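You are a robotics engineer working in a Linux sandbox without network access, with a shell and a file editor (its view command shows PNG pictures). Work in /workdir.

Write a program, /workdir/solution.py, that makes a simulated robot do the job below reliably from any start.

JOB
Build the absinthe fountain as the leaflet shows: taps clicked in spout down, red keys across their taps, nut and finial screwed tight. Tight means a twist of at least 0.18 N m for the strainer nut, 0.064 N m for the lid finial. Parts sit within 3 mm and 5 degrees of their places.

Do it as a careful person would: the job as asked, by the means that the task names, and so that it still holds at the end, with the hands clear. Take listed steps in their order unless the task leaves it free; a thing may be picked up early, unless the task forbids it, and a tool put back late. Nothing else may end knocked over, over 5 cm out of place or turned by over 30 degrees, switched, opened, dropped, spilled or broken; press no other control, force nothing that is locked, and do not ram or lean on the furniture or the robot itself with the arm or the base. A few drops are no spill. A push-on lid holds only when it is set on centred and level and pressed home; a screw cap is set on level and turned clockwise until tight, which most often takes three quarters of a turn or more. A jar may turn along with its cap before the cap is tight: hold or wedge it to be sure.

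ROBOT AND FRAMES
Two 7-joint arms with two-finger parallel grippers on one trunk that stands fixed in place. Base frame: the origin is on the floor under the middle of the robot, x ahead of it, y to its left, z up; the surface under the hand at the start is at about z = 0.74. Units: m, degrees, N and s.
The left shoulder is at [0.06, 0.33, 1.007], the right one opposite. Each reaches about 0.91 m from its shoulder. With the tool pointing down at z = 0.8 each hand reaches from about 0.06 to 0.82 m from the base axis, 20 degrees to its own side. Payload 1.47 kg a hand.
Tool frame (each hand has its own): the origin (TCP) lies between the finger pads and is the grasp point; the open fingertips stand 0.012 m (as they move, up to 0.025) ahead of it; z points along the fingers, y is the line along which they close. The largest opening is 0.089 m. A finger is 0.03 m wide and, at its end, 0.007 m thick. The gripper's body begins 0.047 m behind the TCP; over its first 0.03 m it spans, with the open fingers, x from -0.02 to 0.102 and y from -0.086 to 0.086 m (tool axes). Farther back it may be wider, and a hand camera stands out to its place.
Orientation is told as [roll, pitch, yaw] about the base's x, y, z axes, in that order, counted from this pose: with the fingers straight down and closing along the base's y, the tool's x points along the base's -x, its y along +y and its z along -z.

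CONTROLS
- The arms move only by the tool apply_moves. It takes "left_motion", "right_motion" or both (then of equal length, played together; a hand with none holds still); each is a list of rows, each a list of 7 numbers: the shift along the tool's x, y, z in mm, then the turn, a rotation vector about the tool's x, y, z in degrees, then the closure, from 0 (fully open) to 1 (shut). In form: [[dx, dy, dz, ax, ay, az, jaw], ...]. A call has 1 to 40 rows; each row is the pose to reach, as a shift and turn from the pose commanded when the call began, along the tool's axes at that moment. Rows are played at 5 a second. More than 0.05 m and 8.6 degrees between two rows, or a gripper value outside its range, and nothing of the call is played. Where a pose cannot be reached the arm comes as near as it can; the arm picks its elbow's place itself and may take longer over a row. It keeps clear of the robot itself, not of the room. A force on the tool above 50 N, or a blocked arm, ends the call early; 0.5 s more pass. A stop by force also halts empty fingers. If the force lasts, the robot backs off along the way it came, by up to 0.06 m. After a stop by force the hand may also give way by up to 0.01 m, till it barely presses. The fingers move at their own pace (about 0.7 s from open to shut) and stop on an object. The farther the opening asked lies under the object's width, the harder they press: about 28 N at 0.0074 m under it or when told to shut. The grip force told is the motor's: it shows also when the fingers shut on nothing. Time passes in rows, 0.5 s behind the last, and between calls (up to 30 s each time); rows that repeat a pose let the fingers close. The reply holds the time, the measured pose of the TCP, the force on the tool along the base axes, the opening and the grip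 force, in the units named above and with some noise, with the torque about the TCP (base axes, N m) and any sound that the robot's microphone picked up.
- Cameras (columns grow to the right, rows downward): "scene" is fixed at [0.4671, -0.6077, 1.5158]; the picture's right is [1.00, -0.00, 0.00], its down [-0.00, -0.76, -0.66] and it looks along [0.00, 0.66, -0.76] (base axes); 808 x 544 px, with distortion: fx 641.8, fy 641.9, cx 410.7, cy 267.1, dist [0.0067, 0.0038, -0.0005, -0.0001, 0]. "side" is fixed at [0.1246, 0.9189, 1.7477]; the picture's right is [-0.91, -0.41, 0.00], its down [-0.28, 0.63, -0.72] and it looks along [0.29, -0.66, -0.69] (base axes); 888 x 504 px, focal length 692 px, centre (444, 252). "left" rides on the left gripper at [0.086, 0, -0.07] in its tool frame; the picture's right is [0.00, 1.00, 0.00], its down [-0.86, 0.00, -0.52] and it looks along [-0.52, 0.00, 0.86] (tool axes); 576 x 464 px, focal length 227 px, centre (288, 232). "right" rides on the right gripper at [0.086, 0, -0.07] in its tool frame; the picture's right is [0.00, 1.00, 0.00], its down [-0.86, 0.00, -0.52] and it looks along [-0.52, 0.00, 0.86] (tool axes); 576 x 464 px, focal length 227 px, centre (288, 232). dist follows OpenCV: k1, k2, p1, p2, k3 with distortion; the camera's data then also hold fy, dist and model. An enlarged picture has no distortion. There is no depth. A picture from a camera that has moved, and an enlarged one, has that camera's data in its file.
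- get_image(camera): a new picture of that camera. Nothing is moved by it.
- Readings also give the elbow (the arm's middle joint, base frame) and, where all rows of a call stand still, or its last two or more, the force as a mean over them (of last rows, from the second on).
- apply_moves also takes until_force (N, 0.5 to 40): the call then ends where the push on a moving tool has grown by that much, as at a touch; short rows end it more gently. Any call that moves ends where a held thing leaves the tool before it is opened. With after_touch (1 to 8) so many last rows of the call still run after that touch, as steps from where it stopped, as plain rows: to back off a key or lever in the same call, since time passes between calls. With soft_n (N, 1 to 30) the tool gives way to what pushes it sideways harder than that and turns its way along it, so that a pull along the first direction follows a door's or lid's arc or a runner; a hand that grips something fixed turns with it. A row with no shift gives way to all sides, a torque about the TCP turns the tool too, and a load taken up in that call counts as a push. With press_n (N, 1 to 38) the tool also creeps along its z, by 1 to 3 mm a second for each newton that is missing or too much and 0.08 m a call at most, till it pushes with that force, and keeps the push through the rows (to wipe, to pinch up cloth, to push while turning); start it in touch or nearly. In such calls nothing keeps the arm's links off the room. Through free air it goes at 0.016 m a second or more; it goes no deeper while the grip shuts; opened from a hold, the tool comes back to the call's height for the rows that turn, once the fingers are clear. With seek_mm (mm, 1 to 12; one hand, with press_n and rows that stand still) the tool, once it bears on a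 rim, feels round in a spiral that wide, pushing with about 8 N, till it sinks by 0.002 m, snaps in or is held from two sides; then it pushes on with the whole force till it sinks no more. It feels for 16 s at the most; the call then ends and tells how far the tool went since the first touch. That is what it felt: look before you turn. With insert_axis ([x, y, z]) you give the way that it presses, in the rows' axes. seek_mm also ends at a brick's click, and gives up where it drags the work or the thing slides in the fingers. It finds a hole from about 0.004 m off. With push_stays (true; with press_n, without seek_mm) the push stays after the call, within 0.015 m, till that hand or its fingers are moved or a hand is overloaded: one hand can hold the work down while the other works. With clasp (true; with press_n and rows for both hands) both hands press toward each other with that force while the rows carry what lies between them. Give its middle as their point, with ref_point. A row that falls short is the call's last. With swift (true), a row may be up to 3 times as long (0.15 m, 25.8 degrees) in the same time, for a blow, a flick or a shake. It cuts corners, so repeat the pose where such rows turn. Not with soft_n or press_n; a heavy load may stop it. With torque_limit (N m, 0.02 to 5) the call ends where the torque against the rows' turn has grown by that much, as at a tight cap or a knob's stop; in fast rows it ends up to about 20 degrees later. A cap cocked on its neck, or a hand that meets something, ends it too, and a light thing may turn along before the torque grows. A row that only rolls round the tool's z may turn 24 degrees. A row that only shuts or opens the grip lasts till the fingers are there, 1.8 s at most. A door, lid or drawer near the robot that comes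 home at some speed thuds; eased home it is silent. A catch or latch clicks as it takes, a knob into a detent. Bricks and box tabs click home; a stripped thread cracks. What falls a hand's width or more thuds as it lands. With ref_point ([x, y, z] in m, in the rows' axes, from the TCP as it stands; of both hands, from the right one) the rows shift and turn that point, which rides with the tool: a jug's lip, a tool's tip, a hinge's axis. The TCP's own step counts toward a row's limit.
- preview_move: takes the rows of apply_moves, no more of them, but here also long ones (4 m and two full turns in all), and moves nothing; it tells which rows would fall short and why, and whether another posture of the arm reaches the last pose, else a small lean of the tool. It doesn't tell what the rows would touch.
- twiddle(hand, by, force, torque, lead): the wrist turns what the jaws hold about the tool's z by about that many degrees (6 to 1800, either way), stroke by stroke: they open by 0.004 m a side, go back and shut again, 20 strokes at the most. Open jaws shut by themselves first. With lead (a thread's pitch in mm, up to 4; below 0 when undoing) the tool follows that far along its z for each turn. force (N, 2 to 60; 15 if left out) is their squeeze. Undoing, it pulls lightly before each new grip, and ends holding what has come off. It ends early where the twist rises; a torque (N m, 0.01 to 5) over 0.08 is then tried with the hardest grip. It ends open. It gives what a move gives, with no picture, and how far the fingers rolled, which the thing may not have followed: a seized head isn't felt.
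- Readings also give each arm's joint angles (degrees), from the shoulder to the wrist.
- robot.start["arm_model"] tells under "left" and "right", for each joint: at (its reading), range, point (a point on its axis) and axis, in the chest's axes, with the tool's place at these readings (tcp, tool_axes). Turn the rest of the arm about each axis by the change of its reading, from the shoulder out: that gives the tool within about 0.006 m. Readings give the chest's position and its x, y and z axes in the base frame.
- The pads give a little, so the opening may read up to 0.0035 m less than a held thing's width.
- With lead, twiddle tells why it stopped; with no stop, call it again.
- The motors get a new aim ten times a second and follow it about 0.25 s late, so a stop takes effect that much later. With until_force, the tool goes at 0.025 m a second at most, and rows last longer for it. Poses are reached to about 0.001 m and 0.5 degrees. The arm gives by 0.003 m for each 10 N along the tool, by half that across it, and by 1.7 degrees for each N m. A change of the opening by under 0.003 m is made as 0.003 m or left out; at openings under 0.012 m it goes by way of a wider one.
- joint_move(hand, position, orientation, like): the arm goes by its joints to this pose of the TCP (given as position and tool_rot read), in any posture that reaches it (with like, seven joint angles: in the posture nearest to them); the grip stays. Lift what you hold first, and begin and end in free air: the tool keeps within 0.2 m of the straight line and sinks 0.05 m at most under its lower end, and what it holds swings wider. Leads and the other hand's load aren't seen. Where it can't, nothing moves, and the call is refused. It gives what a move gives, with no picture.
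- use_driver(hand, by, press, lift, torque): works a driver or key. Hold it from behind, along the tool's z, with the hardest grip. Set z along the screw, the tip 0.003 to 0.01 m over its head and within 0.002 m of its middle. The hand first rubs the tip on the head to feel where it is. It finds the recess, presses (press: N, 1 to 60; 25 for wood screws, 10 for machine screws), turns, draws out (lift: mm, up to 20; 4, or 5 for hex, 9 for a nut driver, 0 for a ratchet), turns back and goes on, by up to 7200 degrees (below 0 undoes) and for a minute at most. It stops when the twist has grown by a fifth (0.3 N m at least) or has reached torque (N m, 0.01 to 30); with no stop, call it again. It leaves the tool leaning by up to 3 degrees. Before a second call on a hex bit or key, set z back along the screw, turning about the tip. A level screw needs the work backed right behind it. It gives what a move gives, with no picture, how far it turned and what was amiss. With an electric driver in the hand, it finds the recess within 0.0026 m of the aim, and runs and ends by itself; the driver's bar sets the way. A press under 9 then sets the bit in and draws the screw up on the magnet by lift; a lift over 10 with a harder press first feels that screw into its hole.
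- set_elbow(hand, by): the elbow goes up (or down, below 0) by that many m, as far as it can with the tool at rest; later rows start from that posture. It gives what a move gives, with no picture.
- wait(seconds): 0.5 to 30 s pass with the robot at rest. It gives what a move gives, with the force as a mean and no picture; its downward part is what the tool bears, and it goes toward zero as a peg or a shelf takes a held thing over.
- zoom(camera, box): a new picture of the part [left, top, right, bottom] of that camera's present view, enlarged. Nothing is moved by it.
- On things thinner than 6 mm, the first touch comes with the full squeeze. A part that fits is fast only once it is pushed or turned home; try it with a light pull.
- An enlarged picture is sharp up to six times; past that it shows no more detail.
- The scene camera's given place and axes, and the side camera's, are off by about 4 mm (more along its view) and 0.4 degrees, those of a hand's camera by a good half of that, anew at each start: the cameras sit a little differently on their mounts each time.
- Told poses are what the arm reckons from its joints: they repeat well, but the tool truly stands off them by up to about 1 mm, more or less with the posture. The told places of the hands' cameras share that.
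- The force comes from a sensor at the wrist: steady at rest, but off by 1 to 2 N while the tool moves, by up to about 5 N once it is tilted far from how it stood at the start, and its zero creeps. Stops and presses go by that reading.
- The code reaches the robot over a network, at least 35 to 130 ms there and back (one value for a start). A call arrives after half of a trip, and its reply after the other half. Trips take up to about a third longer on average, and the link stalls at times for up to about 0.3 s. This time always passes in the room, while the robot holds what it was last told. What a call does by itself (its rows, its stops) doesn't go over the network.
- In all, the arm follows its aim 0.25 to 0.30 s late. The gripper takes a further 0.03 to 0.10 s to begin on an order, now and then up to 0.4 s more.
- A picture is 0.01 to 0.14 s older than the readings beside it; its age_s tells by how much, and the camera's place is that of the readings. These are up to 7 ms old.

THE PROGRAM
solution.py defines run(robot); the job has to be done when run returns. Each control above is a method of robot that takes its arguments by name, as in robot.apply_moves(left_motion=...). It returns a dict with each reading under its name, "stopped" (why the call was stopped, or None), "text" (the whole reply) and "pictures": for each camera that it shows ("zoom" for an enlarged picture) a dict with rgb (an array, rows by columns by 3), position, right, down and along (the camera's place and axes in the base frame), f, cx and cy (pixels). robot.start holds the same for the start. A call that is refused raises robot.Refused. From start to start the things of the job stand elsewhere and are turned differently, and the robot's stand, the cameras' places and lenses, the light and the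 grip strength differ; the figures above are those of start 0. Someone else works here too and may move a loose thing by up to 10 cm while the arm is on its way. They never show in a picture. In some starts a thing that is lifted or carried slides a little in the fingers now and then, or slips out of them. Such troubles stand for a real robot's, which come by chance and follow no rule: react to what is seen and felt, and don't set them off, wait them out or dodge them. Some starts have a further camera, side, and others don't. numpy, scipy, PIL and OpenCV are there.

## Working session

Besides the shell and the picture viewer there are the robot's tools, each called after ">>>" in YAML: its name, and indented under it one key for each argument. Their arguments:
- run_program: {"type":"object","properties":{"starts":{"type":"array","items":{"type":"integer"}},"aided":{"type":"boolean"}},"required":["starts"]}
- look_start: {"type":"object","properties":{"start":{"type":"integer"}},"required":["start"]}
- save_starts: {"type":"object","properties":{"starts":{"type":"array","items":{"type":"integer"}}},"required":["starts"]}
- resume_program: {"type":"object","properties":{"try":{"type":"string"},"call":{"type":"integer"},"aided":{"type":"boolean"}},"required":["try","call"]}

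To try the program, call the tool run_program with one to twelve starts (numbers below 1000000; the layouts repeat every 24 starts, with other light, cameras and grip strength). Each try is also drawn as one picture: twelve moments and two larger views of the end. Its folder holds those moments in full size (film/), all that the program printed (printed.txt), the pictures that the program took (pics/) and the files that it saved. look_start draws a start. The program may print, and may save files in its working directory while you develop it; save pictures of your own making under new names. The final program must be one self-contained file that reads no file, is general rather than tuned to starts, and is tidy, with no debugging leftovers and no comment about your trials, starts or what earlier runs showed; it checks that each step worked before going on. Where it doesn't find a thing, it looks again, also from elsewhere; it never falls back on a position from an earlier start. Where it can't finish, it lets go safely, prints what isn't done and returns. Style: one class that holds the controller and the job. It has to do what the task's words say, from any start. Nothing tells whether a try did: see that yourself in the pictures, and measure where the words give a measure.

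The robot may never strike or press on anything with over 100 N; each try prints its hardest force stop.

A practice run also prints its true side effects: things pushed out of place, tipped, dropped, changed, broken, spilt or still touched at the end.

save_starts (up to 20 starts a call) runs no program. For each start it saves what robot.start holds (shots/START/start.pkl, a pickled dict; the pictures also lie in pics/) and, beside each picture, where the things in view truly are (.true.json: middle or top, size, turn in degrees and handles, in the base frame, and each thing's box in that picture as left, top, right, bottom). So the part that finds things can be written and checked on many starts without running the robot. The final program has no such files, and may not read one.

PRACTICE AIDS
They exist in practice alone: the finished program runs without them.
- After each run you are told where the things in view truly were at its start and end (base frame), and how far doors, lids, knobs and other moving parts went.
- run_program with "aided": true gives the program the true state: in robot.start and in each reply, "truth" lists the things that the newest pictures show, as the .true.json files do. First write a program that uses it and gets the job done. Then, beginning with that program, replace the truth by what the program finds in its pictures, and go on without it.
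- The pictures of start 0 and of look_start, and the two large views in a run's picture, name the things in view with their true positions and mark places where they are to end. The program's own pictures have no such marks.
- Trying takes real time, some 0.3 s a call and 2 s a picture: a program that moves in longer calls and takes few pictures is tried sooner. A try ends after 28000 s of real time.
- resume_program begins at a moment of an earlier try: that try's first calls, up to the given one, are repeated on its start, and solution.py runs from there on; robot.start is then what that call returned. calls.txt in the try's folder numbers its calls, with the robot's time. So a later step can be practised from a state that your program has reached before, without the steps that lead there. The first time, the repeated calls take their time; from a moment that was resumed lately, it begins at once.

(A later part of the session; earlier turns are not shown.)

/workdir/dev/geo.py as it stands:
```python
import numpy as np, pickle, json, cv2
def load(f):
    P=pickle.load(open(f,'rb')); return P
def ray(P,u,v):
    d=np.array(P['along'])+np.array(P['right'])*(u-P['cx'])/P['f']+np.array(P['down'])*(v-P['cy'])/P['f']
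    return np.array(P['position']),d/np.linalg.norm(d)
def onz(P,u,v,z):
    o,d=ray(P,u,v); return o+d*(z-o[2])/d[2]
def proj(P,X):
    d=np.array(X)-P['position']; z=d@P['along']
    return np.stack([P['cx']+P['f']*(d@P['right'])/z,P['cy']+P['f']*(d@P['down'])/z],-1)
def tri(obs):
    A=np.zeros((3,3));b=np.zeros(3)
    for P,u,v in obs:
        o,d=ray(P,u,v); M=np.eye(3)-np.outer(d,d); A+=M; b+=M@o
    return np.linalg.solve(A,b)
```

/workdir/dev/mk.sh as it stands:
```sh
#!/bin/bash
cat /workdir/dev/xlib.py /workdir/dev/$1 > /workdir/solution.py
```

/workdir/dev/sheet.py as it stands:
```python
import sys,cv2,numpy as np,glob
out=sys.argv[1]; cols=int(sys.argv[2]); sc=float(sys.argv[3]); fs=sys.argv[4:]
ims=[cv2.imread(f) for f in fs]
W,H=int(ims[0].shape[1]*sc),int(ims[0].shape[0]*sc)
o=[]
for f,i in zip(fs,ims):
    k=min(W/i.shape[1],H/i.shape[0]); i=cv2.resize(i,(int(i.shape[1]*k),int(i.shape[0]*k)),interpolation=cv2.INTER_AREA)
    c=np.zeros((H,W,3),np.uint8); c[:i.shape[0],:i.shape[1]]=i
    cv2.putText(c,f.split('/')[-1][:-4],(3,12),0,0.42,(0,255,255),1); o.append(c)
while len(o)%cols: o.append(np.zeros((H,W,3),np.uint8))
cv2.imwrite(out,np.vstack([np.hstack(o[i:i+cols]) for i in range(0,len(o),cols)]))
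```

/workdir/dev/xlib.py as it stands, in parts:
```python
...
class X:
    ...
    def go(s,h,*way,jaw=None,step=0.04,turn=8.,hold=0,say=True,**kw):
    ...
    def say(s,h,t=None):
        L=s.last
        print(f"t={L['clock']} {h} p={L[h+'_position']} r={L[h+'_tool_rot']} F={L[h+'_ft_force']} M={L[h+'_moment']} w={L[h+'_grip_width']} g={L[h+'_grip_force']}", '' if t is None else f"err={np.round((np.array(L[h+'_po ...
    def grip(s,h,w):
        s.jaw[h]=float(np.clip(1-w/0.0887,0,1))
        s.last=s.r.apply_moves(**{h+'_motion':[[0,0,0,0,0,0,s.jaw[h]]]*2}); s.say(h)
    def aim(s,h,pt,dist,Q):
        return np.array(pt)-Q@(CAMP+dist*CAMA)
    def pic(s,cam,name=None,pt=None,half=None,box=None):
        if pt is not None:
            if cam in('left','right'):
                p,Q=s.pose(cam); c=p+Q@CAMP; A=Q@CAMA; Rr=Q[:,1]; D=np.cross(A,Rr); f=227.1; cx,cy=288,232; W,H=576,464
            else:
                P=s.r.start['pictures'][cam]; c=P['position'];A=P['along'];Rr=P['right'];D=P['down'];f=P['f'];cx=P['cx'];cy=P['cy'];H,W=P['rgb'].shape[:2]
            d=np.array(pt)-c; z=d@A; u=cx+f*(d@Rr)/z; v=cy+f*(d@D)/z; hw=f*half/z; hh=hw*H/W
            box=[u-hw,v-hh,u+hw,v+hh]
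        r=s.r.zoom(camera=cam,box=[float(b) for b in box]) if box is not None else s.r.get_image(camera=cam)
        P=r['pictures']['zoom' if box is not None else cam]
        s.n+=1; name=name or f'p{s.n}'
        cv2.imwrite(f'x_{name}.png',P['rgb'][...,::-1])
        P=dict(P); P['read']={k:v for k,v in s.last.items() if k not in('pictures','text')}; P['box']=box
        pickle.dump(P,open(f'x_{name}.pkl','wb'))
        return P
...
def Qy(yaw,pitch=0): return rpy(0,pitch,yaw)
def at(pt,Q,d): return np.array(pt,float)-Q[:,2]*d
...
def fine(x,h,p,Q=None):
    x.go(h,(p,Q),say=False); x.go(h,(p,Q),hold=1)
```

>>> resume_program:
  try: "009_start0"
  call: 30

```text
start 0: the program ran to its end; ended at 86 s after 24 calls; force stops 0; side effects: af tap3 is still touched; picture: runs/010_start0/film.png
truly, at the start (base frame, m): stem sleeve middle [0.747, 0.102, 0.79], turned -127.0 degrees; tap hub middle [0.734, -0.205, 0.755], turned 86.0 degrees; tap key middle [0.484, -0.231, 0.756], turned -24.0 degrees; tap key middle [0.375, -0.135, 0.756], turned 171.0 degrees; tap key middle [0.716, 0.025, 0.756], turned 16.0 degrees; tap key middle [0.496, 0.023, 0.756], turned -84.0 degrees; bowl seal middle [0.542, -0.246, 0.744], turned -179.0 degrees; fountain bowl middle [0.7, 0.233, 0.782], turned -132.0 degrees; fountain lid middle [0.547, 0.33, 0.765], turned 90.0 degrees; drip tap middle [0.418, 0.281, 0.761], turned -84.0 degrees; drip tap middle [0.424, 0.229, 0.761], turned -84.0 degrees; drip tap middle [0.429, 0.177, 0.761], turned -84.0 degrees; drip tap middle [0.434, 0.126, 0.761], turned -84.0 degrees; strainer nut middle [0.523, -0.067, 0.752], turned -173.0 degrees; lid finial middle [0.653, -0.169, 0.751], turned 165.0 degrees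; tap holder middle [0.432, 0.204, 0.748], turned -84.0 degrees
truly, at the end (base frame, m): stem sleeve middle [0.621, 0.04, 0.83], turned -126.0 degrees; tap hub middle [0.62, 0.04, 0.895], turned 90.0 degrees; tap key middle [0.484, -0.231, 0.756], turned -24.0 degrees; tap key middle [0.375, -0.135, 0.756], turned 171.0 degrees; tap key middle [0.716, 0.025, 0.756], turned 16.0 degrees; tap key middle [0.496, 0.023, 0.756], turned -84.0 degrees; bowl seal middle [0.542, -0.246, 0.744], turned -179.0 degrees; fountain bowl middle [0.7, 0.233, 0.782], turned -132.0 degrees; fountain lid middle [0.547, 0.33, 0.765], turned 90.0 degrees; drip tap middle [0.418, 0.282, 0.761], turned -84.0 degrees; drip tap middle [0.423, 0.23, 0.761], turned -84.0 degrees; drip tap middle [0.429, 0.178, 0.761], turned -84.0 degrees; drip tap middle [0.432, 0.126, 0.915], turned -84.0 degrees; strainer nut middle [0.523, -0.067, 0.752], turned -173.0 degrees; lid finial middle [0.653, -0.169, 0.751], turned 165.0 degrees; tap holder middle [0.432, 0.205, 0.748], turned -84.0 degrees
t=50.7 right p=[0.732, -0.2044, 0.8299] r=[-0.1, -20.1, -3.9] F=[0.1, 0.1, 0.0] M=[-0.02, 0.02, 0.0] w=0.0887 g=0.0   
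t=51.6 right p=[0.7336, -0.2068, 0.8195] r=[0.0, -20.2, -7.9] F=[0.0, 0.2, 0.1] M=[-0.01, 0.0, -0.01] w=0.0887 g=0.0 err=[ 0.3 -0.3  0.2]  
t=53.7 right p=[0.7334, -0.2059, 0.7689] r=[0.0, -19.8, -8.3] F=[0.1, 0.1, 0.0] M=[0.0, 0.01, 0.0] w=0.0887 g=0.1 err=[ 0.1  0.6 -0.4]  
t=55.1 right p=[0.7332, -0.2066, 0.7692] r=[0.1, -19.9, -8.3] F=[1.2, -0.3, -0.1] M=[-0.09, 0.06, 0.04] w=0.0545 g=27.4   
t=58.0 right p=[0.7329, -0.2061, 0.9796] r=[0.3, -20.0, -8.4] F=[0.2, 0.2, -3.3] M=[-0.02, 0.02, -0.01] w=0.0539 g=28.2 err=[-0.4  0.4  0.3]  
t=61.3 right p=[0.617, 0.0391, 0.9693] r=[-0.3, -20.0, 0.0] F=[0.1, 0.2, -3.3] M=[-0.02, 0.02, 0.0] w=0.0539 g=28.2 err=[ 0.3 -0.9 -0. ]  
t=66.4 right p=[0.6186, 0.0396, 0.9093] r=[0.1, -19.9, -0.2] F=[5.5, 2.5, -5.2] M=[0.01, -0.04, -0.04] w=0.0539 g=27.1 err=[ 1.9 -0.4 10. ] stopped in row 22 (right hand): the force on the tool changed by as mu 
t=68.7 right p=[0.6187, 0.0396, 0.9091] r=[0.2, -19.9, -0.2] F=[0.0, 0.0, 0.1] M=[0.0, 0.0, 0.0] w=0.0887 g=0.1   
t=69.8 right p=[0.5962, 0.0404, 0.9684] r=[-0.1, -20.2, 0.0] F=[0.0, 0.2, -0.4] M=[-0.03, -0.02, -0.01] w=0.0887 g=0.1 err=[-2.   0.8  2.9]  
t=71.4 right p=[0.5087, 0.0385, 0.9363] r=[0.2, -55.0, -0.1] F=[0.6, -0.2, 0.0] M=[0.0, 0.02, -0.01] w=0.0887 g=0.1 err=[ 1.  -1.5  1.2]  
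t=74.3 right p=[0.4482, -0.2981, 1.0495] r=[0.3, 0.0, 0.2] F=[-0.3, 0.1, 0.3] M=[-0.02, -0.01, 0.01] w=0.0887 g=0.1 err=[-1.8  1.9 -0.5]  
t=75.8 left p=[0.45, 0.2983, 1.0819] r=[0.3, 0.2, 0.3] F=[0.3, 0.0, 0.3] M=[-0.01, 0.07, 0.01] w=0.0345 g=0.0   
t=78.5 left p=[0.4189, 0.1238, 0.8192] r=[0.0, -0.1, 6.0] F=[0.1, -0.7, 0.0] M=[0.08, 0.04, 0.0] w=0.0345 g=0.0 err=[-0.2 -0.6  0.2]  
t=80.7 left p=[0.4194, 0.1246, 0.7803] r=[0.1, 0.0, 6.0] F=[-4.1, 1.0, 10.6] M=[0.19, 0.09, 0.0] w=0.0348 g=0.9 err=[0.3 0.2 1.3]  
t=82.6 left p=[0.4201, 0.1245, 0.781] r=[-0.1, 0.0, 6.2] F=[-1.7, 0.2, 12.2] M=[0.15, 0.19, 0.04] w=0.0188 g=27.8   
t=85.6 left p=[0.4179, 0.1247, 0.9355] r=[0.0, 0.0, 6.1] F=[0.5, -0.6, -0.2] M=[0.07, 0.11, 0.0] w=0.0188 g=28.4 err=[-1.2  0.3 -3.5]
```

```bash
cd /workdir/runs/010_start0; python3 ../../dev/sheet.py ../../tmp/a.png 3 0.9 x_hub{1,3}.png x_t{0,1,2}.png; tail -3 calls.txt
```

```text
52 82.7 s get_image
53 85.6 s apply_moves
54 85.7 s get_image
```

View /workdir/tmp/a.png

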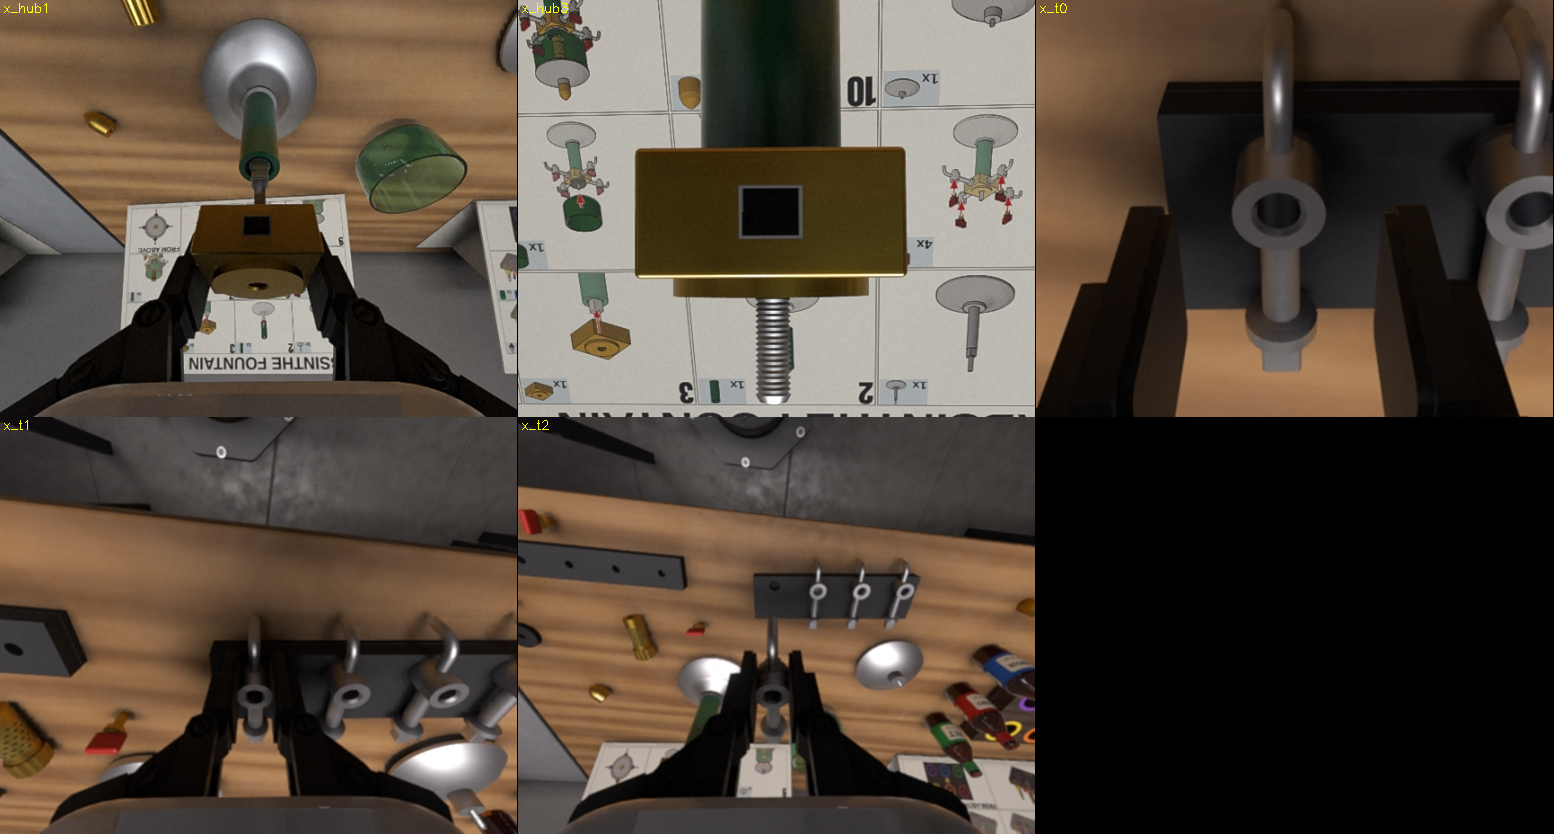

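```bash
cd /workdir; cat > dev/e8.py <<'E'
def run(robot):
    x=X(robot); F=np.array([0.620,0.040,0.74])
    Q=Qy(0); g=F+[-0.027-0.045,0,0.153+0.015]
    Qr=Qy(80,-55); x.go('right',([0.55,-0.25,1.0],Qy(40,-30)),(x.aim('right',F+[-0.03,0,0.153],0.25,Qr),Qr))
    fine(x,'left',g-[0.02,0,0],Q)
    x.pic('left','i0',F+[-0.035,0,0.153],0.03); x.pic('right','i1',F+[-0.04,0,0.153],0.06)
    for i,d in enumerate([-0.012,-0.008,-0.005,-0.003,-0.001,0.001,0.003,0.006,0.009]):
        x.go('left',(g+[d,0,0],Q),step=0.002,hold=2)
        x.pic('right',f'j{i}',F+[-0.04,0,0.153],0.06)
    x.grip('left',0.04); x.go('left',(g+[0,0,0.06],Q))
    x.pic('right',f'j9',F+[-0.04,0,0.153],0.06)
E
dev/mk.sh e8.py
```

```text
(no output)
```

>>> resume_program:
  try: "010_start0"
  call: 53

```text
start 0: the program ran to its end; ended at 109 s after 26 calls; force stops 0; side effects: af tap3 on the floor; picture: runs/011_start0/film.png
truly, at the start (base frame, m): stem sleeve middle [0.747, 0.102, 0.79], turned -127.0 degrees; tap hub middle [0.734, -0.205, 0.755], turned 86.0 degrees; tap key middle [0.484, -0.231, 0.756], turned -24.0 degrees; tap key middle [0.375, -0.135, 0.756], turned 171.0 degrees; tap key middle [0.716, 0.025, 0.756], turned 16.0 degrees; tap key middle [0.496, 0.023, 0.756], turned -84.0 degrees; bowl seal middle [0.542, -0.246, 0.744], turned -179.0 degrees; fountain bowl middle [0.7, 0.233, 0.782], turned -132.0 degrees; fountain lid middle [0.547, 0.33, 0.765], turned 90.0 degrees; drip tap middle [0.418, 0.281, 0.761], turned -84.0 degrees; drip tap middle [0.424, 0.229, 0.761], turned -84.0 degrees; drip tap middle [0.429, 0.177, 0.761], turned -84.0 degrees; drip tap middle [0.434, 0.126, 0.761], turned -84.0 degrees; strainer nut middle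 [0.523, -0.067, 0.752], turned -173.0 degrees; lid finial middle [0.653, -0.169, 0.751], turned 165.0 degrees; tap holder middle [0.432, 0.204, 0.748], turned -84.0 degrees
truly, at the end (base frame, m): stem sleeve middle [0.622, 0.04, 0.83], turned -126.0 degrees; tap hub middle [0.621, 0.04, 0.895], turned 90.0 degrees; tap key middle [0.375, -0.135, 0.756], turned 171.0 degrees; tap key middle [0.716, 0.025, 0.756], turned 16.0 degrees; tap key middle [0.449, 0.028, 0.747], turned -124.0 degrees; bowl seal middle [0.542, -0.246, 0.744], turned -179.0 degrees; fountain bowl middle [0.7, 0.233, 0.782], turned -132.0 degrees; fountain lid middle [0.547, 0.33, 0.765], turned 90.0 degrees; drip tap middle [0.418, 0.282, 0.761], turned -84.0 degrees; drip tap middle [0.423, 0.23, 0.761], turned -84.0 degrees; drip tap middle [0.429, 0.178, 0.761], turned -84.0 degrees; drip tap middle [-0.029, 0.417, 0.009], turned 118.0 degrees; strainer nut middle [0.523, -0.067, 0.752], turned -173.0 degrees; lid finial middle [0.653, -0.169, 0.751], turned 165.0 degrees; fountain foot middle [0.621, 0.04, 0.837], turned -90.0 degrees; key holder middle [0.42, -0.095, 0.748], turned -90.0 degrees
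t=88.3 right p=[0.5555, -0.2009, 0.9797] r=[2.1, -38.1, 51.7] F=[0.0, 0.1, 0.1] M=[-0.01, 0.05, 0.0] w=0.0887 g=0.1 err=[  -9.7 -100.3   39.5]  
t=90.8 left p=[0.5277, 0.0397, 0.9081] r=[0.1, 0.1, -0.2] F=[0.6, -0.4, -0.5] M=[0.04, 0.11, 0.01] w=0.0188 g=27.8 err=[-0.3 -0.3  0.1]  
t=93.1 left p=[0.5346, 0.0398, 0.9066] r=[0.1, 0.3, 0.2] F=[-4.9, 0.3, 1.3] M=[0.04, 0.1, 0.02] w=0.0188 g=27.9 err=[-1.4 -0.2 -1.4]  
t=94.9 left p=[0.5378, 0.0395, 0.9075] r=[-0.3, 0.1, -0.2] F=[-8.5, 0.8, 0.1] M=[0.05, 0.17, 0.1] w=0.0188 g=28.1 err=[-2.2 -0.5 -0.5]  
t=96.6 left p=[0.5423, 0.0391, 0.9078] r=[0.2, 0.1, 0.0] F=[-8.7, -0.4, 0.6] M=[0.06, 0.1, 0.01] w=0.0188 g=28.3 err=[-0.7 -0.9 -0.2]  
t=98.2 left p=[0.5456, 0.0405, 0.9082] r=[0.2, 0.1, 0.0] F=[-8.2, -0.2, 0.3] M=[0.04, 0.13, 0.01] w=0.0188 g=27.7 err=[0.6 0.5 0.2]  
t=99.6 left p=[0.5471, 0.0398, 0.9078] r=[-0.3, 0.0, -0.1] F=[-8.0, -0.7, 0.3] M=[0.1, 0.13, 0.0] w=0.0188 g=27.8 err=[ 0.1 -0.2 -0.2]  
t=101.0 left p=[0.5494, 0.0405, 0.9083] r=[0.2, 0.0, 0.1] F=[-7.7, -0.8, 0.3] M=[0.1, 0.15, -0.01] w=0.0188 g=27.7 err=[0.4 0.5 0.3]  
t=102.3 left p=[0.5507, 0.0398, 0.9078] r=[-0.3, 0.0, 0.0] F=[-7.4, -0.6, 0.2] M=[0.09, 0.16, 0.0] w=0.0188 g=27.6 err=[-0.3 -0.2 -0.2]  
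t=103.9 left p=[0.5542, 0.039, 0.9077] r=[0.2, -0.1, -0.2] F=[-7.6, -1.0, -0.1] M=[0.14, 0.08, 0.01] w=0.0188 g=27.6 err=[ 0.2 -1.  -0.3]  
t=105.5 left p=[0.5571, 0.0404, 0.9081] r=[0.2, -0.2, 0.2] F=[-7.2, -0.5, -0.2] M=[0.05, 0.11, -0.01] w=0.0188 g=27.7 err=[0.1 0.4 0.1]  
t=107.4 left p=[0.5574, 0.0405, 0.9079] r=[0.2, -0.2, 0.0] F=[0.3, -0.6, 0.1] M=[0.07, 0.05, 0.0] w=0.04 g=0.1   ['heard: thud']
t=108.5 left p=[0.5507, 0.0425, 0.9697] r=[-0.3, -0.2, 0.6] F=[0.0, -0.4, -0.1] M=[0.05, 0.01, 0.0] w=0.04 g=0.1 err=[2.7 2.5 1.7]
```

```bash
cd /workdir/runs/011_start0; python3 ../../dev/sheet.py ../../tmp/a.png 3 0.9 x_i0.png x_i1.png x_j{0,2,8,9}.png
```

```text
(no output)
```

View /workdir/tmp/a.png

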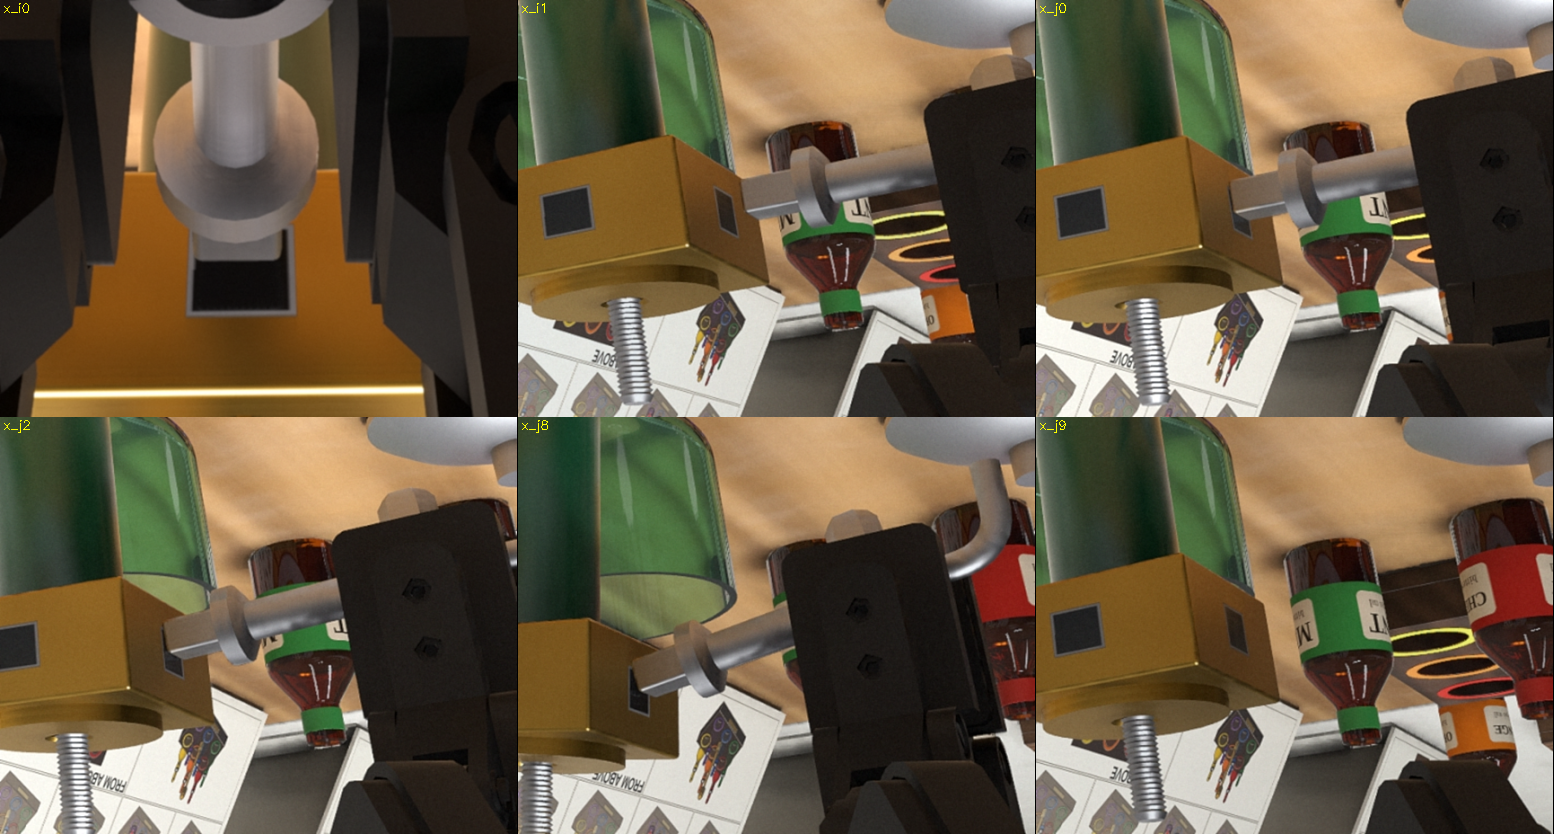

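```bash
cd /workdir; python3 - <<'E'
import sys; sys.path.insert(0,'/workdir/dev')
from geo import *
np.set_printoptions(precision=1,suppress=True)
L=lambda n: load(f'/workdir/runs/011_start0/x_{n}.pkl')
a,b=L('i0'),L('i1')
F=np.array([.62,.04,.74])
def onp(P,u,v,ax,c):
    o,d=ray(P,u,v); return (o+d*(F[ax]+c-o[ax])/d[ax]-F)*1000
print('sock i0',[onp(a,u/.9,v/.9,0,-.027) for u,v in[(186,316),(296,316),(193,311),(290,311),(291,229),(139,171),(33,393),(422,390)]])
print('sock i1',[onp(b,(u-518)/.9,v/.9,0,-.027) for u,v in[(716,187),(734,196),(739,238),(721,230),(675,138),(688,246)]])
print('peg i1 near face y=-5',[onp(b,(u-518)/.9,v/.9,1,-.005) for u,v in[(741,179),(747,211),(793,168),(797,203)]])
print('collar i1 y=0',[onp(b,(u-518)/.9,v/.9,1,0) for u,v in[(803,148),(820,146),(812,226),(828,223),(880,158),(885,195),(1000,58)]])
print('i0 at x=-33',[onp(a,u/.9,v/.9,0,-.033) for u,v in[(192,260),(281,260)]],[onp(a,u/.9,v/.9,0,-.0315) for u,v in[(192,260),(281,260)]])
E
python3 - <<'E'
import cv2
a=cv2.imread('/workdir/runs/011_start0/x_i1.png')[120:330,170:450]
b=cv2.imread('/workdir/runs/011_start0/x_j8.png')[180:390,80:360]
cv2.imwrite('/workdir/tmp/a.png',cv2.resize(cv2.hconcat([a,b]),None,fx=2.5,fy=2.5,interpolation=cv2.INTER_CUBIC))
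E
```

```text
sock i0 [array([-27. ,  -8.7, 161.1]), array([-27. ,   3.7, 161.1]), array([-27. ,  -8. , 160.6]), array([-27. ,   3. , 160.6]), array([-27. ,   3.4, 151.2]), array([-27. , -15.4, 143.9]), array([-27. , -24.8, 169. ]), array([-27. ,  17.1, 168.8])]
sock i1 [array([-27. ,   2. , 144.9]), array([-27. ,  14.8, 144.3]), array([-27. ,  13.4, 155.3]), array([-27. ,   0.7, 155.8]), array([-27. , -21.9, 138.6]), array([-27. , -23.8, 164.4])]
peg i1 near face y=-5 [array([-35.2,  -5. , 146.3]), array([-35.4,  -5. , 154.1]), array([-47.2,  -5. , 146.3]), array([-46.8,  -5. , 154.5])]
collar i1 y=0 [array([-48.9,  -0. , 140.6]), array([-52.7,  -0. , 141. ]), array([-47.8,  -0. , 159. ]), array([-51.4,  -0. , 159. ]), array([-64.9,  -0. , 146.6]), array([-64.4,  -0. , 155.2]), array([-92.9,  -0. , 130.1])]
i0 at x=-33 [array([-33. ,  -8. , 158.2]), array([-33. ,   2. , 158.2])] [array([-31.5,  -8.1, 157.4]), array([-31.5,   2. , 157.4])]
```

View /workdir/tmp/a.png

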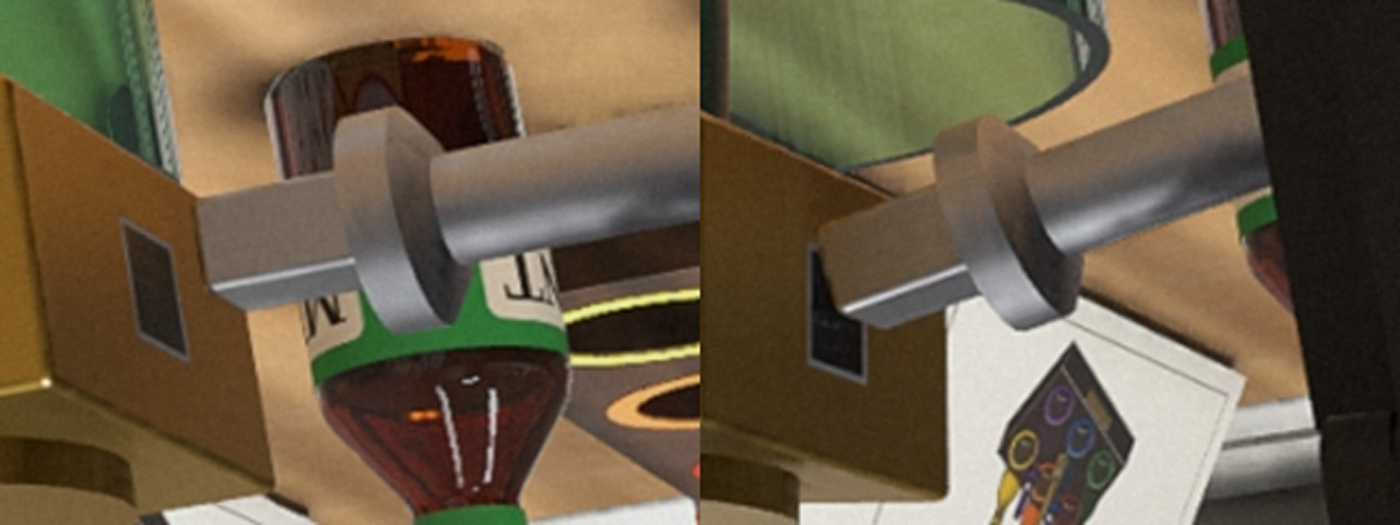

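```bash
cd /workdir; cat > dev/e9.py <<'E'
def run(robot):
    x=X(robot); F=np.array([0.620,0.040,0.74])
    Q=Qy(0); g=F+[-0.027-0.045,0.0005,0.153+0.015+0.0022]
    Qr=Qy(-95,75); S=F+[0,0,0.112]
    x.go('right',([0.6,-0.2,0.98],Qy(-95,50)),(at(S,Qr,0.08),Qr)); x.grip('right',0.05); fine(x,'right',at(S,Qr,0.006),Qr)
    x.grip('right',0)
    fine(x,'left',g-[0.02,0,0],Q)
    x.pic('left','i0',F+[-0.035,0,0.153],0.03); x.pic('right','i1',F+[-0.04,0,0.153],0.06); x.pic('scene','s',F+[-0.04,0,0.153],0.25)
    for i,d in enumerate([-0.012,-0.008,-0.005,-0.003,-0.001,0.001,0.003,0.005,0.007]):
        x.go('left',(g+[d,0,0],Q),step=0.002,hold=2); x.say('right')
        if i%2==0: x.pic('right',f'j{i}',F+[-0.04,0,0.153],0.06)
        if 'click' in x.last['text'] or x.last['left_ft_force'][0]<-30: break
    print(x.last['text'][-300:])
    x.pic('right',f'j9',F+[-0.04,0,0.153],0.06)
E
dev/mk.sh e9.py
```

```text
(no output)
```

>>> resume_program:
  try: "010_start0"
  call: 53

```text
start 0: the program crashed; ended at 98 s after 9 calls; force stops 0; side effects: af stem is still touched; af tap3 is still touched; picture: runs/012_start0/film.png
truly, at the start (base frame, m): stem sleeve middle [0.747, 0.102, 0.79], turned -127.0 degrees; tap hub middle [0.734, -0.205, 0.755], turned 86.0 degrees; tap key middle [0.484, -0.231, 0.756], turned -24.0 degrees; tap key middle [0.375, -0.135, 0.756], turned 171.0 degrees; tap key middle [0.716, 0.025, 0.756], turned 16.0 degrees; tap key middle [0.496, 0.023, 0.756], turned -84.0 degrees; bowl seal middle [0.542, -0.246, 0.744], turned -179.0 degrees; fountain bowl middle [0.7, 0.233, 0.782], turned -132.0 degrees; fountain lid middle [0.547, 0.33, 0.765], turned 90.0 degrees; drip tap middle [0.418, 0.281, 0.761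], turned -84.0 degrees; drip tap middle [0.424, 0.229, 0.761], turned -84.0 degrees; drip tap middle [0.429, 0.177, 0.761], turned -84.0 degrees; drip tap middle [0.434, 0.126, 0.761], turned -84.0 degrees; strainer nut middle [0.523, -0.067, 0.752], turned -173.0 degrees; lid finial middle [0.653, -0.169, 0.751], turned 165.0 degrees; tap holder middle [0.432, 0.204, 0.748], turned -84.0 degrees
truly, at the end (base frame, m): stem sleeve middle [0.62, 0.04, 0.83], turned -126.0 degrees; tap hub middle [0.62, 0.04, 0.895], turned 90.0 degrees; tap key middle [0.484, -0.231, 0.756], turned -24.0 degrees; tap key middle [0.375, -0.135, 0.756], turned 171.0 degrees; tap key middle [0.716, 0.025, 0.756], turned 16.0 degrees; tap key middle [0.496, 0.023, 0.756], turned -84.0 degrees; bowl seal middle [0.542, -0.246, 0.744], turned -179.0 degrees; fountain bowl middle [0.7, 0.233, 0.782], turned -132.0 degrees; fountain lid middle [0.547, 0.33, 0.765], turned 90.0 degrees; drip tap middle [0.418, 0.282, 0.761], turned -84.0 degrees; drip tap middle [0.423, 0.23, 0.761], turned -84.0 degrees; drip tap middle [0.429, 0.178, 0.761], turned -84.0 degrees; drip tap middle [0.542, 0.041, 0.889], turned -90.0 degrees; strainer nut middle [0.523, -0.067, 0.752], turned -173.0 degrees; lid finial middle [0.653, -0.169, 0.751], turned 165.0 degrees; fountain foot middle [0.62, 0.04, 0.837], turned -90.0 degrees
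t=90.0 right p=[0.6155, -0.0393, 0.8725] r=[0.1, 74.9, -95.1] F=[0.5, -0.2, 0.1] M=[0.0, 0.07, 0.07] w=0.0887 g=0.1 err=[ 2.2 -2.3 -0.2]  
t=91.5 right p=[0.6142, -0.0382, 0.8723] r=[0.1, 74.9, -95.1] F=[0.1, 0.1, 0.1] M=[-0.02, 0.06, 0.03] w=0.0499 g=0.1   
t=93.7 right p=[0.6196, 0.0346, 0.8533] r=[0.3, 74.9, -94.7] F=[0.2, 0.1, 0.0] M=[0.0, 0.06, 0.05] w=0.0499 g=0.1 err=[ 0.1  0.4 -0.3]  
t=95.2 right p=[0.6198, 0.0345, 0.8534] r=[0.3, 74.9, -94.7] F=[1.1, -0.1, 0.2] M=[-0.01, 0.07, 0.04] w=0.0316 g=27.6   
t=97.7 left p=[0.5279, 0.0411, 0.9101] r=[0.0, -0.3, 0.1] F=[0.1, -0.4, -0.4] M=[0.04, 0.02, 0.01] w=0.0188 g=28.1 err=[-0.1  0.6 -0.1]  
Traceback (most recent call last):
  File "solution.py", line 73, in run
    x.pic('left','i0',F+[-0.035,0,0.153],0.03); x.pic('right','i1',F+[-0.04,0,0.153],0.06); x.pic('scene','s',F+[-0.04,0,0.153],0.25)
                                                ~~~~~^^^^^^^^^^^^^^^^^^^^^^^^^^^^^^^^^^^^^
  File "solution.py", line 53, in pic
    r=s.r.zoom(camera=cam,box=[float(b) for b in box]) if box is not None else s.r.get_image(camera=cam)
      ~~~~~~~~^^^^^^^^^^^^^^^^^^^^^^^^^^^^^^^^^^^^^^^^
Refused: -6.3926856580241065 is not a number from 0 to 576
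```

```bash
cd /workdir/runs/012_start0; python3 ../../dev/sheet.py ../../tmp/a.png 3 0.9 x_i0.png x_i1.png x_s.png x_j{0,4,9}.png
```

```text
[ WARN:0@0.016] global loadsave.cpp:275 findDecoder imread_('x_i1.png'): can't open/read file: check file path/integrity
[ WARN:0@0.016] global loadsave.cpp:275 findDecoder imread_('x_s.png'): can't open/read file: check file path/integrity
[ WARN:0@0.016] global loadsave.cpp:275 findDecoder imread_('x_j0.png'): can't open/read file: check file path/integrity
[ WARN:0@0.016] global loadsave.cpp:275 findDecoder imread_('x_j4.png'): can't open/read file: check file path/integrity
[ WARN:0@0.016] global loadsave.cpp:275 findDecoder imread_('x_j9.png'): can't open/read file: check file path/integrity
Traceback (most recent call last):
  File "/workdir/runs/012_start0/../../dev/sheet.py", line 7, in <module>
    k=min(W/i.shape[1],H/i.shape[0]); i=cv2.resize(i,(int(i.shape[1]*k),int(i.shape[0]*k)),interpolation=cv2.INTER_AREA)
            ^^^^^^^
AttributeError: 'NoneType' object has no attribute 'shape'
```

View /workdir/tmp/a.png

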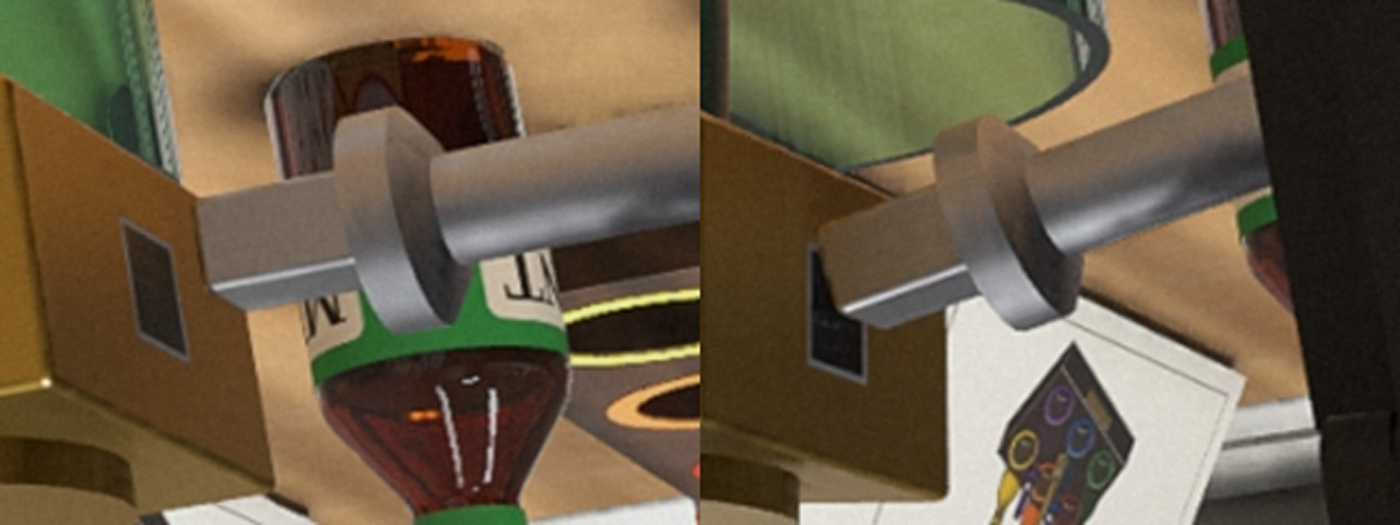

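```bash
cd /workdir; python3 - <<'E'
s=open('dev/xlib.py').read()
s=s.replace("box=[u-hw,v-hh,u+hw,v+hh]","hw=min(hw,W/2-1);hh=hw*H/W;u=np.clip(u,hw,W-hw);v=np.clip(v,hh,H-hh);box=[u-hw,v-hh,u+hw,v+hh]")
open('dev/xlib.py','w').write(s)
s=open('dev/e9.py').read().split('\n')
s=[l for i,l in enumerate(s) if i not in(3,4,5,6)]
open('dev/e9.py','w').write('\n'.join(s))
E
cat dev/e9.py | head -5; dev/mk.sh e9.py; tail -2 runs/012_start0/calls.txt
```

```text
def run(robot):
    x=X(robot); F=np.array([0.620,0.040,0.74])
    Q=Qy(0); g=F+[-0.027-0.045,0.0005,0.153+0.015+0.0022]
    x.pic('left','i0',F+[-0.035,0,0.153],0.03); x.pic('right','i1',F+[-0.04,0,0.153],0.06); x.pic('scene','s',F+[-0.04,0,0.153],0.25)
    for i,d in enumerate([-0.012,-0.008,-0.005,-0.003,-0.001,0.001,0.003,0.005,0.007]):
60 97.7 s apply_moves
61 97.8 s zoom
```

>>> resume_program:
  try: "012_start0"
  call: 60

```text
start 0: the program crashed; ended at 98 s after 2 calls; force stops 0; side effects: af stem is still touched; af tap3 is still touched; picture: runs/013_start0/film.png
truly, at the start (base frame, m): stem sleeve middle [0.747, 0.102, 0.79], turned -127.0 degrees; tap hub middle [0.734, -0.205, 0.755], turned 86.0 degrees; tap key middle [0.484, -0.231, 0.756], turned -24.0 degrees; tap key middle [0.375, -0.135, 0.756], turned 171.0 degrees; tap key middle [0.716, 0.025, 0.756], turned 16.0 degrees; tap key middle [0.496, 0.023, 0.756], turned -84.0 degrees; bowl seal middle [0.542, -0.246, 0.744], turned -179.0 degrees; fountain bowl middle [0.7, 0.233, 0.782], turned -132.0 degrees; fountain lid middle [0.547, 0.33, 0.765], turned 90.0 degrees; drip tap middle [0.418, 0.281, 0.761], turned -84.0 degrees; drip tap middle [0.424, 0.229, 0.761], turned -84.0 degrees; drip tap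 middle [0.429, 0.177, 0.761], turned -84.0 degrees; drip tap middle [0.434, 0.126, 0.761], turned -84.0 degrees; strainer nut middle [0.523, -0.067, 0.752], turned -173.0 degrees; lid finial middle [0.653, -0.169, 0.751], turned 165.0 degrees; tap holder middle [0.432, 0.204, 0.748], turned -84.0 degrees
truly, at the end (base frame, m): stem sleeve middle [0.62, 0.04, 0.83], turned -126.0 degrees; tap hub middle [0.62, 0.04, 0.895], turned 90.0 degrees; tap key middle [0.484, -0.231, 0.756], turned -24.0 degrees; tap key middle [0.375, -0.135, 0.756], turned 171.0 degrees; tap key middle [0.716, 0.025, 0.756], turned 16.0 degrees; tap key middle [0.496, 0.023, 0.756], turned -84.0 degrees; bowl seal middle [0.542, -0.246, 0.744], turned -179.0 degrees; fountain bowl middle [0.7, 0.233, 0.782], turned -132.0 degrees; fountain lid middle [0.547, 0.33, 0.765], turned 90.0 degrees; drip tap middle [0.418, 0.282, 0.761], turned -84.0 degrees; drip tap middle [0.423, 0.23, 0.761], turned -84.0 degrees; drip tap middle [0.429, 0.178, 0.761], turned -84.0 degrees; drip tap middle [0.542, 0.041, 0.889], turned -90.0 degrees; strainer nut middle [0.523, -0.067, 0.752], turned -173.0 degrees; lid finial middle [0.653, -0.169, 0.751], turned 165.0 degrees; fountain foot middle [0.62, 0.04, 0.837], turned -90.0 degrees
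Traceback (most recent call last):
  File "solution.py", line 69, in run
    x.pic('left','i0',F+[-0.035,0,0.153],0.03); x.pic('right','i1',F+[-0.04,0,0.153],0.06); x.pic('scene','s',F+[-0.04,0,0.153],0.25)
                                                                                            ~~~~~^^^^^^^^^^^^^^^^^^^^^^^^^^^^^^^^^^^^
  File "solution.py", line 50, in pic
    P=s.r.start['pictures'][cam]; c=P['position'];A=P['along'];Rr=P['right'];D=P['down'];f=P['f'];cx=P['cx'];cy=P['cy'];H,W=P['rgb'].shape[:2]
      ~~~~~~~~~~~~~~~~~~~~~^^^^^
KeyError: 'scene'
```

```bash
cd /workdir; sed -i "s/P=s.r.start\['pictures'\]\[cam\]; c=/P=s.r.get_image(camera=cam)['pictures'][cam]; c=/" dev/xlib.py; dev/mk.sh e9.py
```

```text
(no output)
```

>>> resume_program:
  try: "012_start0"
  call: 60

```text
start 0: the program ran to its end; ended at 113 s after 19 calls; force stops 0; side effects: af stem is still touched; af tap3 is still touched; picture: runs/014_start0/film.png
truly, at the start (base frame, m): stem sleeve middle [0.747, 0.102, 0.79], turned -127.0 degrees; tap hub middle [0.734, -0.205, 0.755], turned 86.0 degrees; tap key middle [0.484, -0.231, 0.756], turned -24.0 degrees; tap key middle [0.375, -0.135, 0.756], turned 171.0 degrees; tap key middle [0.716, 0.025, 0.756], turned 16.0 degrees; tap key middle [0.496, 0.023, 0.756], turned -84.0 degrees; bowl seal middle [0.542, -0.246, 0.744], turned -179.0 degrees; fountain bowl middle [0.7, 0.233, 0.782], turned -132.0 degrees; fountain lid middle [0.547, 0.33, 0.765], turned 90.0 degrees; drip tap middle [0.418, 0.281, 0.761], turned -84.0 degrees; drip tap middle [0.424, 0.229, 0.761], turned -84.0 degrees; drip tap middle [0.429, 0.177, 0.761], turned -84.0 degrees; drip tap middle [0.434, 0.126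, 0.761], turned -84.0 degrees; strainer nut middle [0.523, -0.067, 0.752], turned -173.0 degrees; lid finial middle [0.653, -0.169, 0.751], turned 165.0 degrees; tap holder middle [0.432, 0.204, 0.748], turned -84.0 degrees
truly, at the end (base frame, m): stem sleeve middle [0.622, 0.04, 0.832], turned -126.0 degrees; tap hub middle [0.625, 0.039, 0.897], turned 90.0 degrees; tap key middle [0.484, -0.231, 0.756], turned -24.0 degrees; tap key middle [0.375, -0.135, 0.756], turned 171.0 degrees; tap key middle [0.716, 0.025, 0.756], turned 16.0 degrees; tap key middle [0.496, 0.023, 0.756], turned -84.0 degrees; bowl seal middle [0.542, -0.246, 0.744], turned -179.0 degrees; fountain bowl middle [0.7, 0.233, 0.782], turned -132.0 degrees; fountain lid middle [0.547, 0.33, 0.765], turned 90.0 degrees; drip tap middle [0.418, 0.282, 0.761], turned -84.0 degrees; drip tap middle [0.423, 0.23, 0.761], turned -84.0 degrees; drip tap middle [0.429, 0.178, 0.761], turned -84.0 degrees; drip tap middle [0.565, 0.04, 0.89], turned -92.0 degrees; strainer nut middle [0.523, -0.067, 0.752], turned -173.0 degrees; lid finial middle [0.653, -0.169, 0.751], turned 165.0 degrees; fountain foot middle [0.623, 0.04, 0.838], turned -90.0 degrees
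ht p=[0.6201, 0.0345, 0.8534] r=[0.0, 74.9, -95.0] F=[1.0, 0.0, 0.0] M=[0.02, 0.1, 0.04] w=0.0316 g=28.2   
t=101.9 left p=[0.5399, 0.0403, 0.9098] r=[-0.1, -0.1, 0.1] F=[0.4, -0.6, -1.0] M=[0.06, 0.09, 0.01] w=0.0188 g=27.9 err=[-0.1 -0.2 -0.4]  
t=101.9 right p=[0.6201, 0.0345, 0.8534] r=[0.1, 74.9, -94.8] F=[0.7, -0.3, 0.0] M=[0.01, 0.09, 0.05] w=0.0316 g=27.9   
t=103.3 left p=[0.5424, 0.0407, 0.9102] r=[-0.1, 0.0, 0.1] F=[-0.1, -0.7, -1.5] M=[0.09, 0.12, -0.01] w=0.0188 g=28.0 err=[-0.6  0.2  0. ]  
t=103.3 right p=[0.6201, 0.0345, 0.8533] r=[0.0, 74.9, -95.0] F=[0.9, -0.1, -0.1] M=[0.02, 0.11, 0.05] w=0.0316 g=27.3   
t=104.9 left p=[0.5455, 0.04, 0.9104] r=[0.4, 0.1, -0.4] F=[-0.1, -0.4, -0.8] M=[0.02, 0.15, -0.01] w=0.0188 g=27.8 err=[ 0.5 -0.5  0.2]  
t=104.9 right p=[0.6202, 0.0345, 0.8533] r=[-0.2, 74.9, -95.1] F=[1.2, 0.0, 0.1] M=[0.0, 0.14, 0.05] w=0.0316 g=27.6   
t=106.2 left p=[0.5455, 0.0403, 0.91] r=[-0.1, -0.3, -0.1] F=[-2.5, -1.3, -0.2] M=[0.03, 0.07, -0.05] w=0.0188 g=28.0 err=[-1.5 -0.2 -0.2]  
t=106.2 right p=[0.6202, 0.0345, 0.8533] r=[-0.1, 74.9, -95.1] F=[1.4, 0.0, 0.1] M=[-0.01, 0.15, 0.04] w=0.0316 g=28.2   
t=107.8 left p=[0.5465, 0.0402, 0.9097] r=[-0.1, 0.8, 0.0] F=[-10.6, -0.2, 0.7] M=[0.07, 0.13, 0.04] w=0.0188 g=28.1 err=[-2.5 -0.3 -0.5]  
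t=107.8 right p=[0.6202, 0.0345, 0.8534] r=[0.0, 74.9, -95.0] F=[2.4, 0.2, -0.1] M=[0.01, 0.13, 0.04] w=0.0316 g=27.9   
t=109.5 left p=[0.5486, 0.0396, 0.9093] r=[-0.1, 0.2, -0.2] F=[-13.8, -0.7, 0.6] M=[0.05, 0.34, 0.02] w=0.0188 g=27.7 err=[-2.4 -0.9 -0.9]  
t=109.5 right p=[0.6207, 0.0343, 0.8544] r=[-0.7, 75.0, -95.8] F=[5.4, 0.8, -0.2] M=[0.05, 0.26, 0.0] w=0.0316 g=27.7   
t=111.2 left p=[0.5511, 0.0385, 0.9102] r=[-0.1, 0.5, -0.1] F=[-18.6, -0.7, 1.5] M=[0.1, 0.45, 0.0] w=0.0188 g=28.0 err=[-1.9 -2.   0. ]  
t=111.2 right p=[0.622, 0.0339, 0.8552] r=[-2.3, 74.9, -97.4] F=[8.1, 1.4, -0.1] M=[0.07, 0.57, -0.01] w=0.0316 g=28.0   
t=112.9 left p=[0.5546, 0.0403, 0.9096] r=[0.2, 0.2, 0.1] F=[-18.8, -1.4, 1.0] M=[0.06, 0.38, 0.0] w=0.0188 g=27.5 err=[-0.4 -0.2 -0.6]  
t=112.9 right p=[0.6221, 0.0341, 0.8552] r=[-2.1, 74.9, -97.3] F=[8.6, 1.9, -0.1] M=[0.04, 0.53, -0.06] w=0.0316 g=27.6   
ht_grip_force: 27.6
right_joint angles: [44.9, 48.9, -36.8, 99.4, 114.3, 83.7, -134.0]
right_elbow: [0.2581, -0.177, 1.168]
left joints allow a turn about the tool's z of: [10.0, -360.0]
chest position: [-0.0003, -0.0001, 1.0069]
chest axes: [[1.0, 0.0, 0.0003], [0.0, 1.0, 0.0], [-0.0003, 0.0, 1.0]]
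```

```bash
cd /workdir/runs/014_start0; python3 ../../dev/sheet.py ../../tmp/a.png 3 0.8 x_i0.png x_i1.png x_s.png x_j{0,4,9}.png
```

```text
(no output)
```

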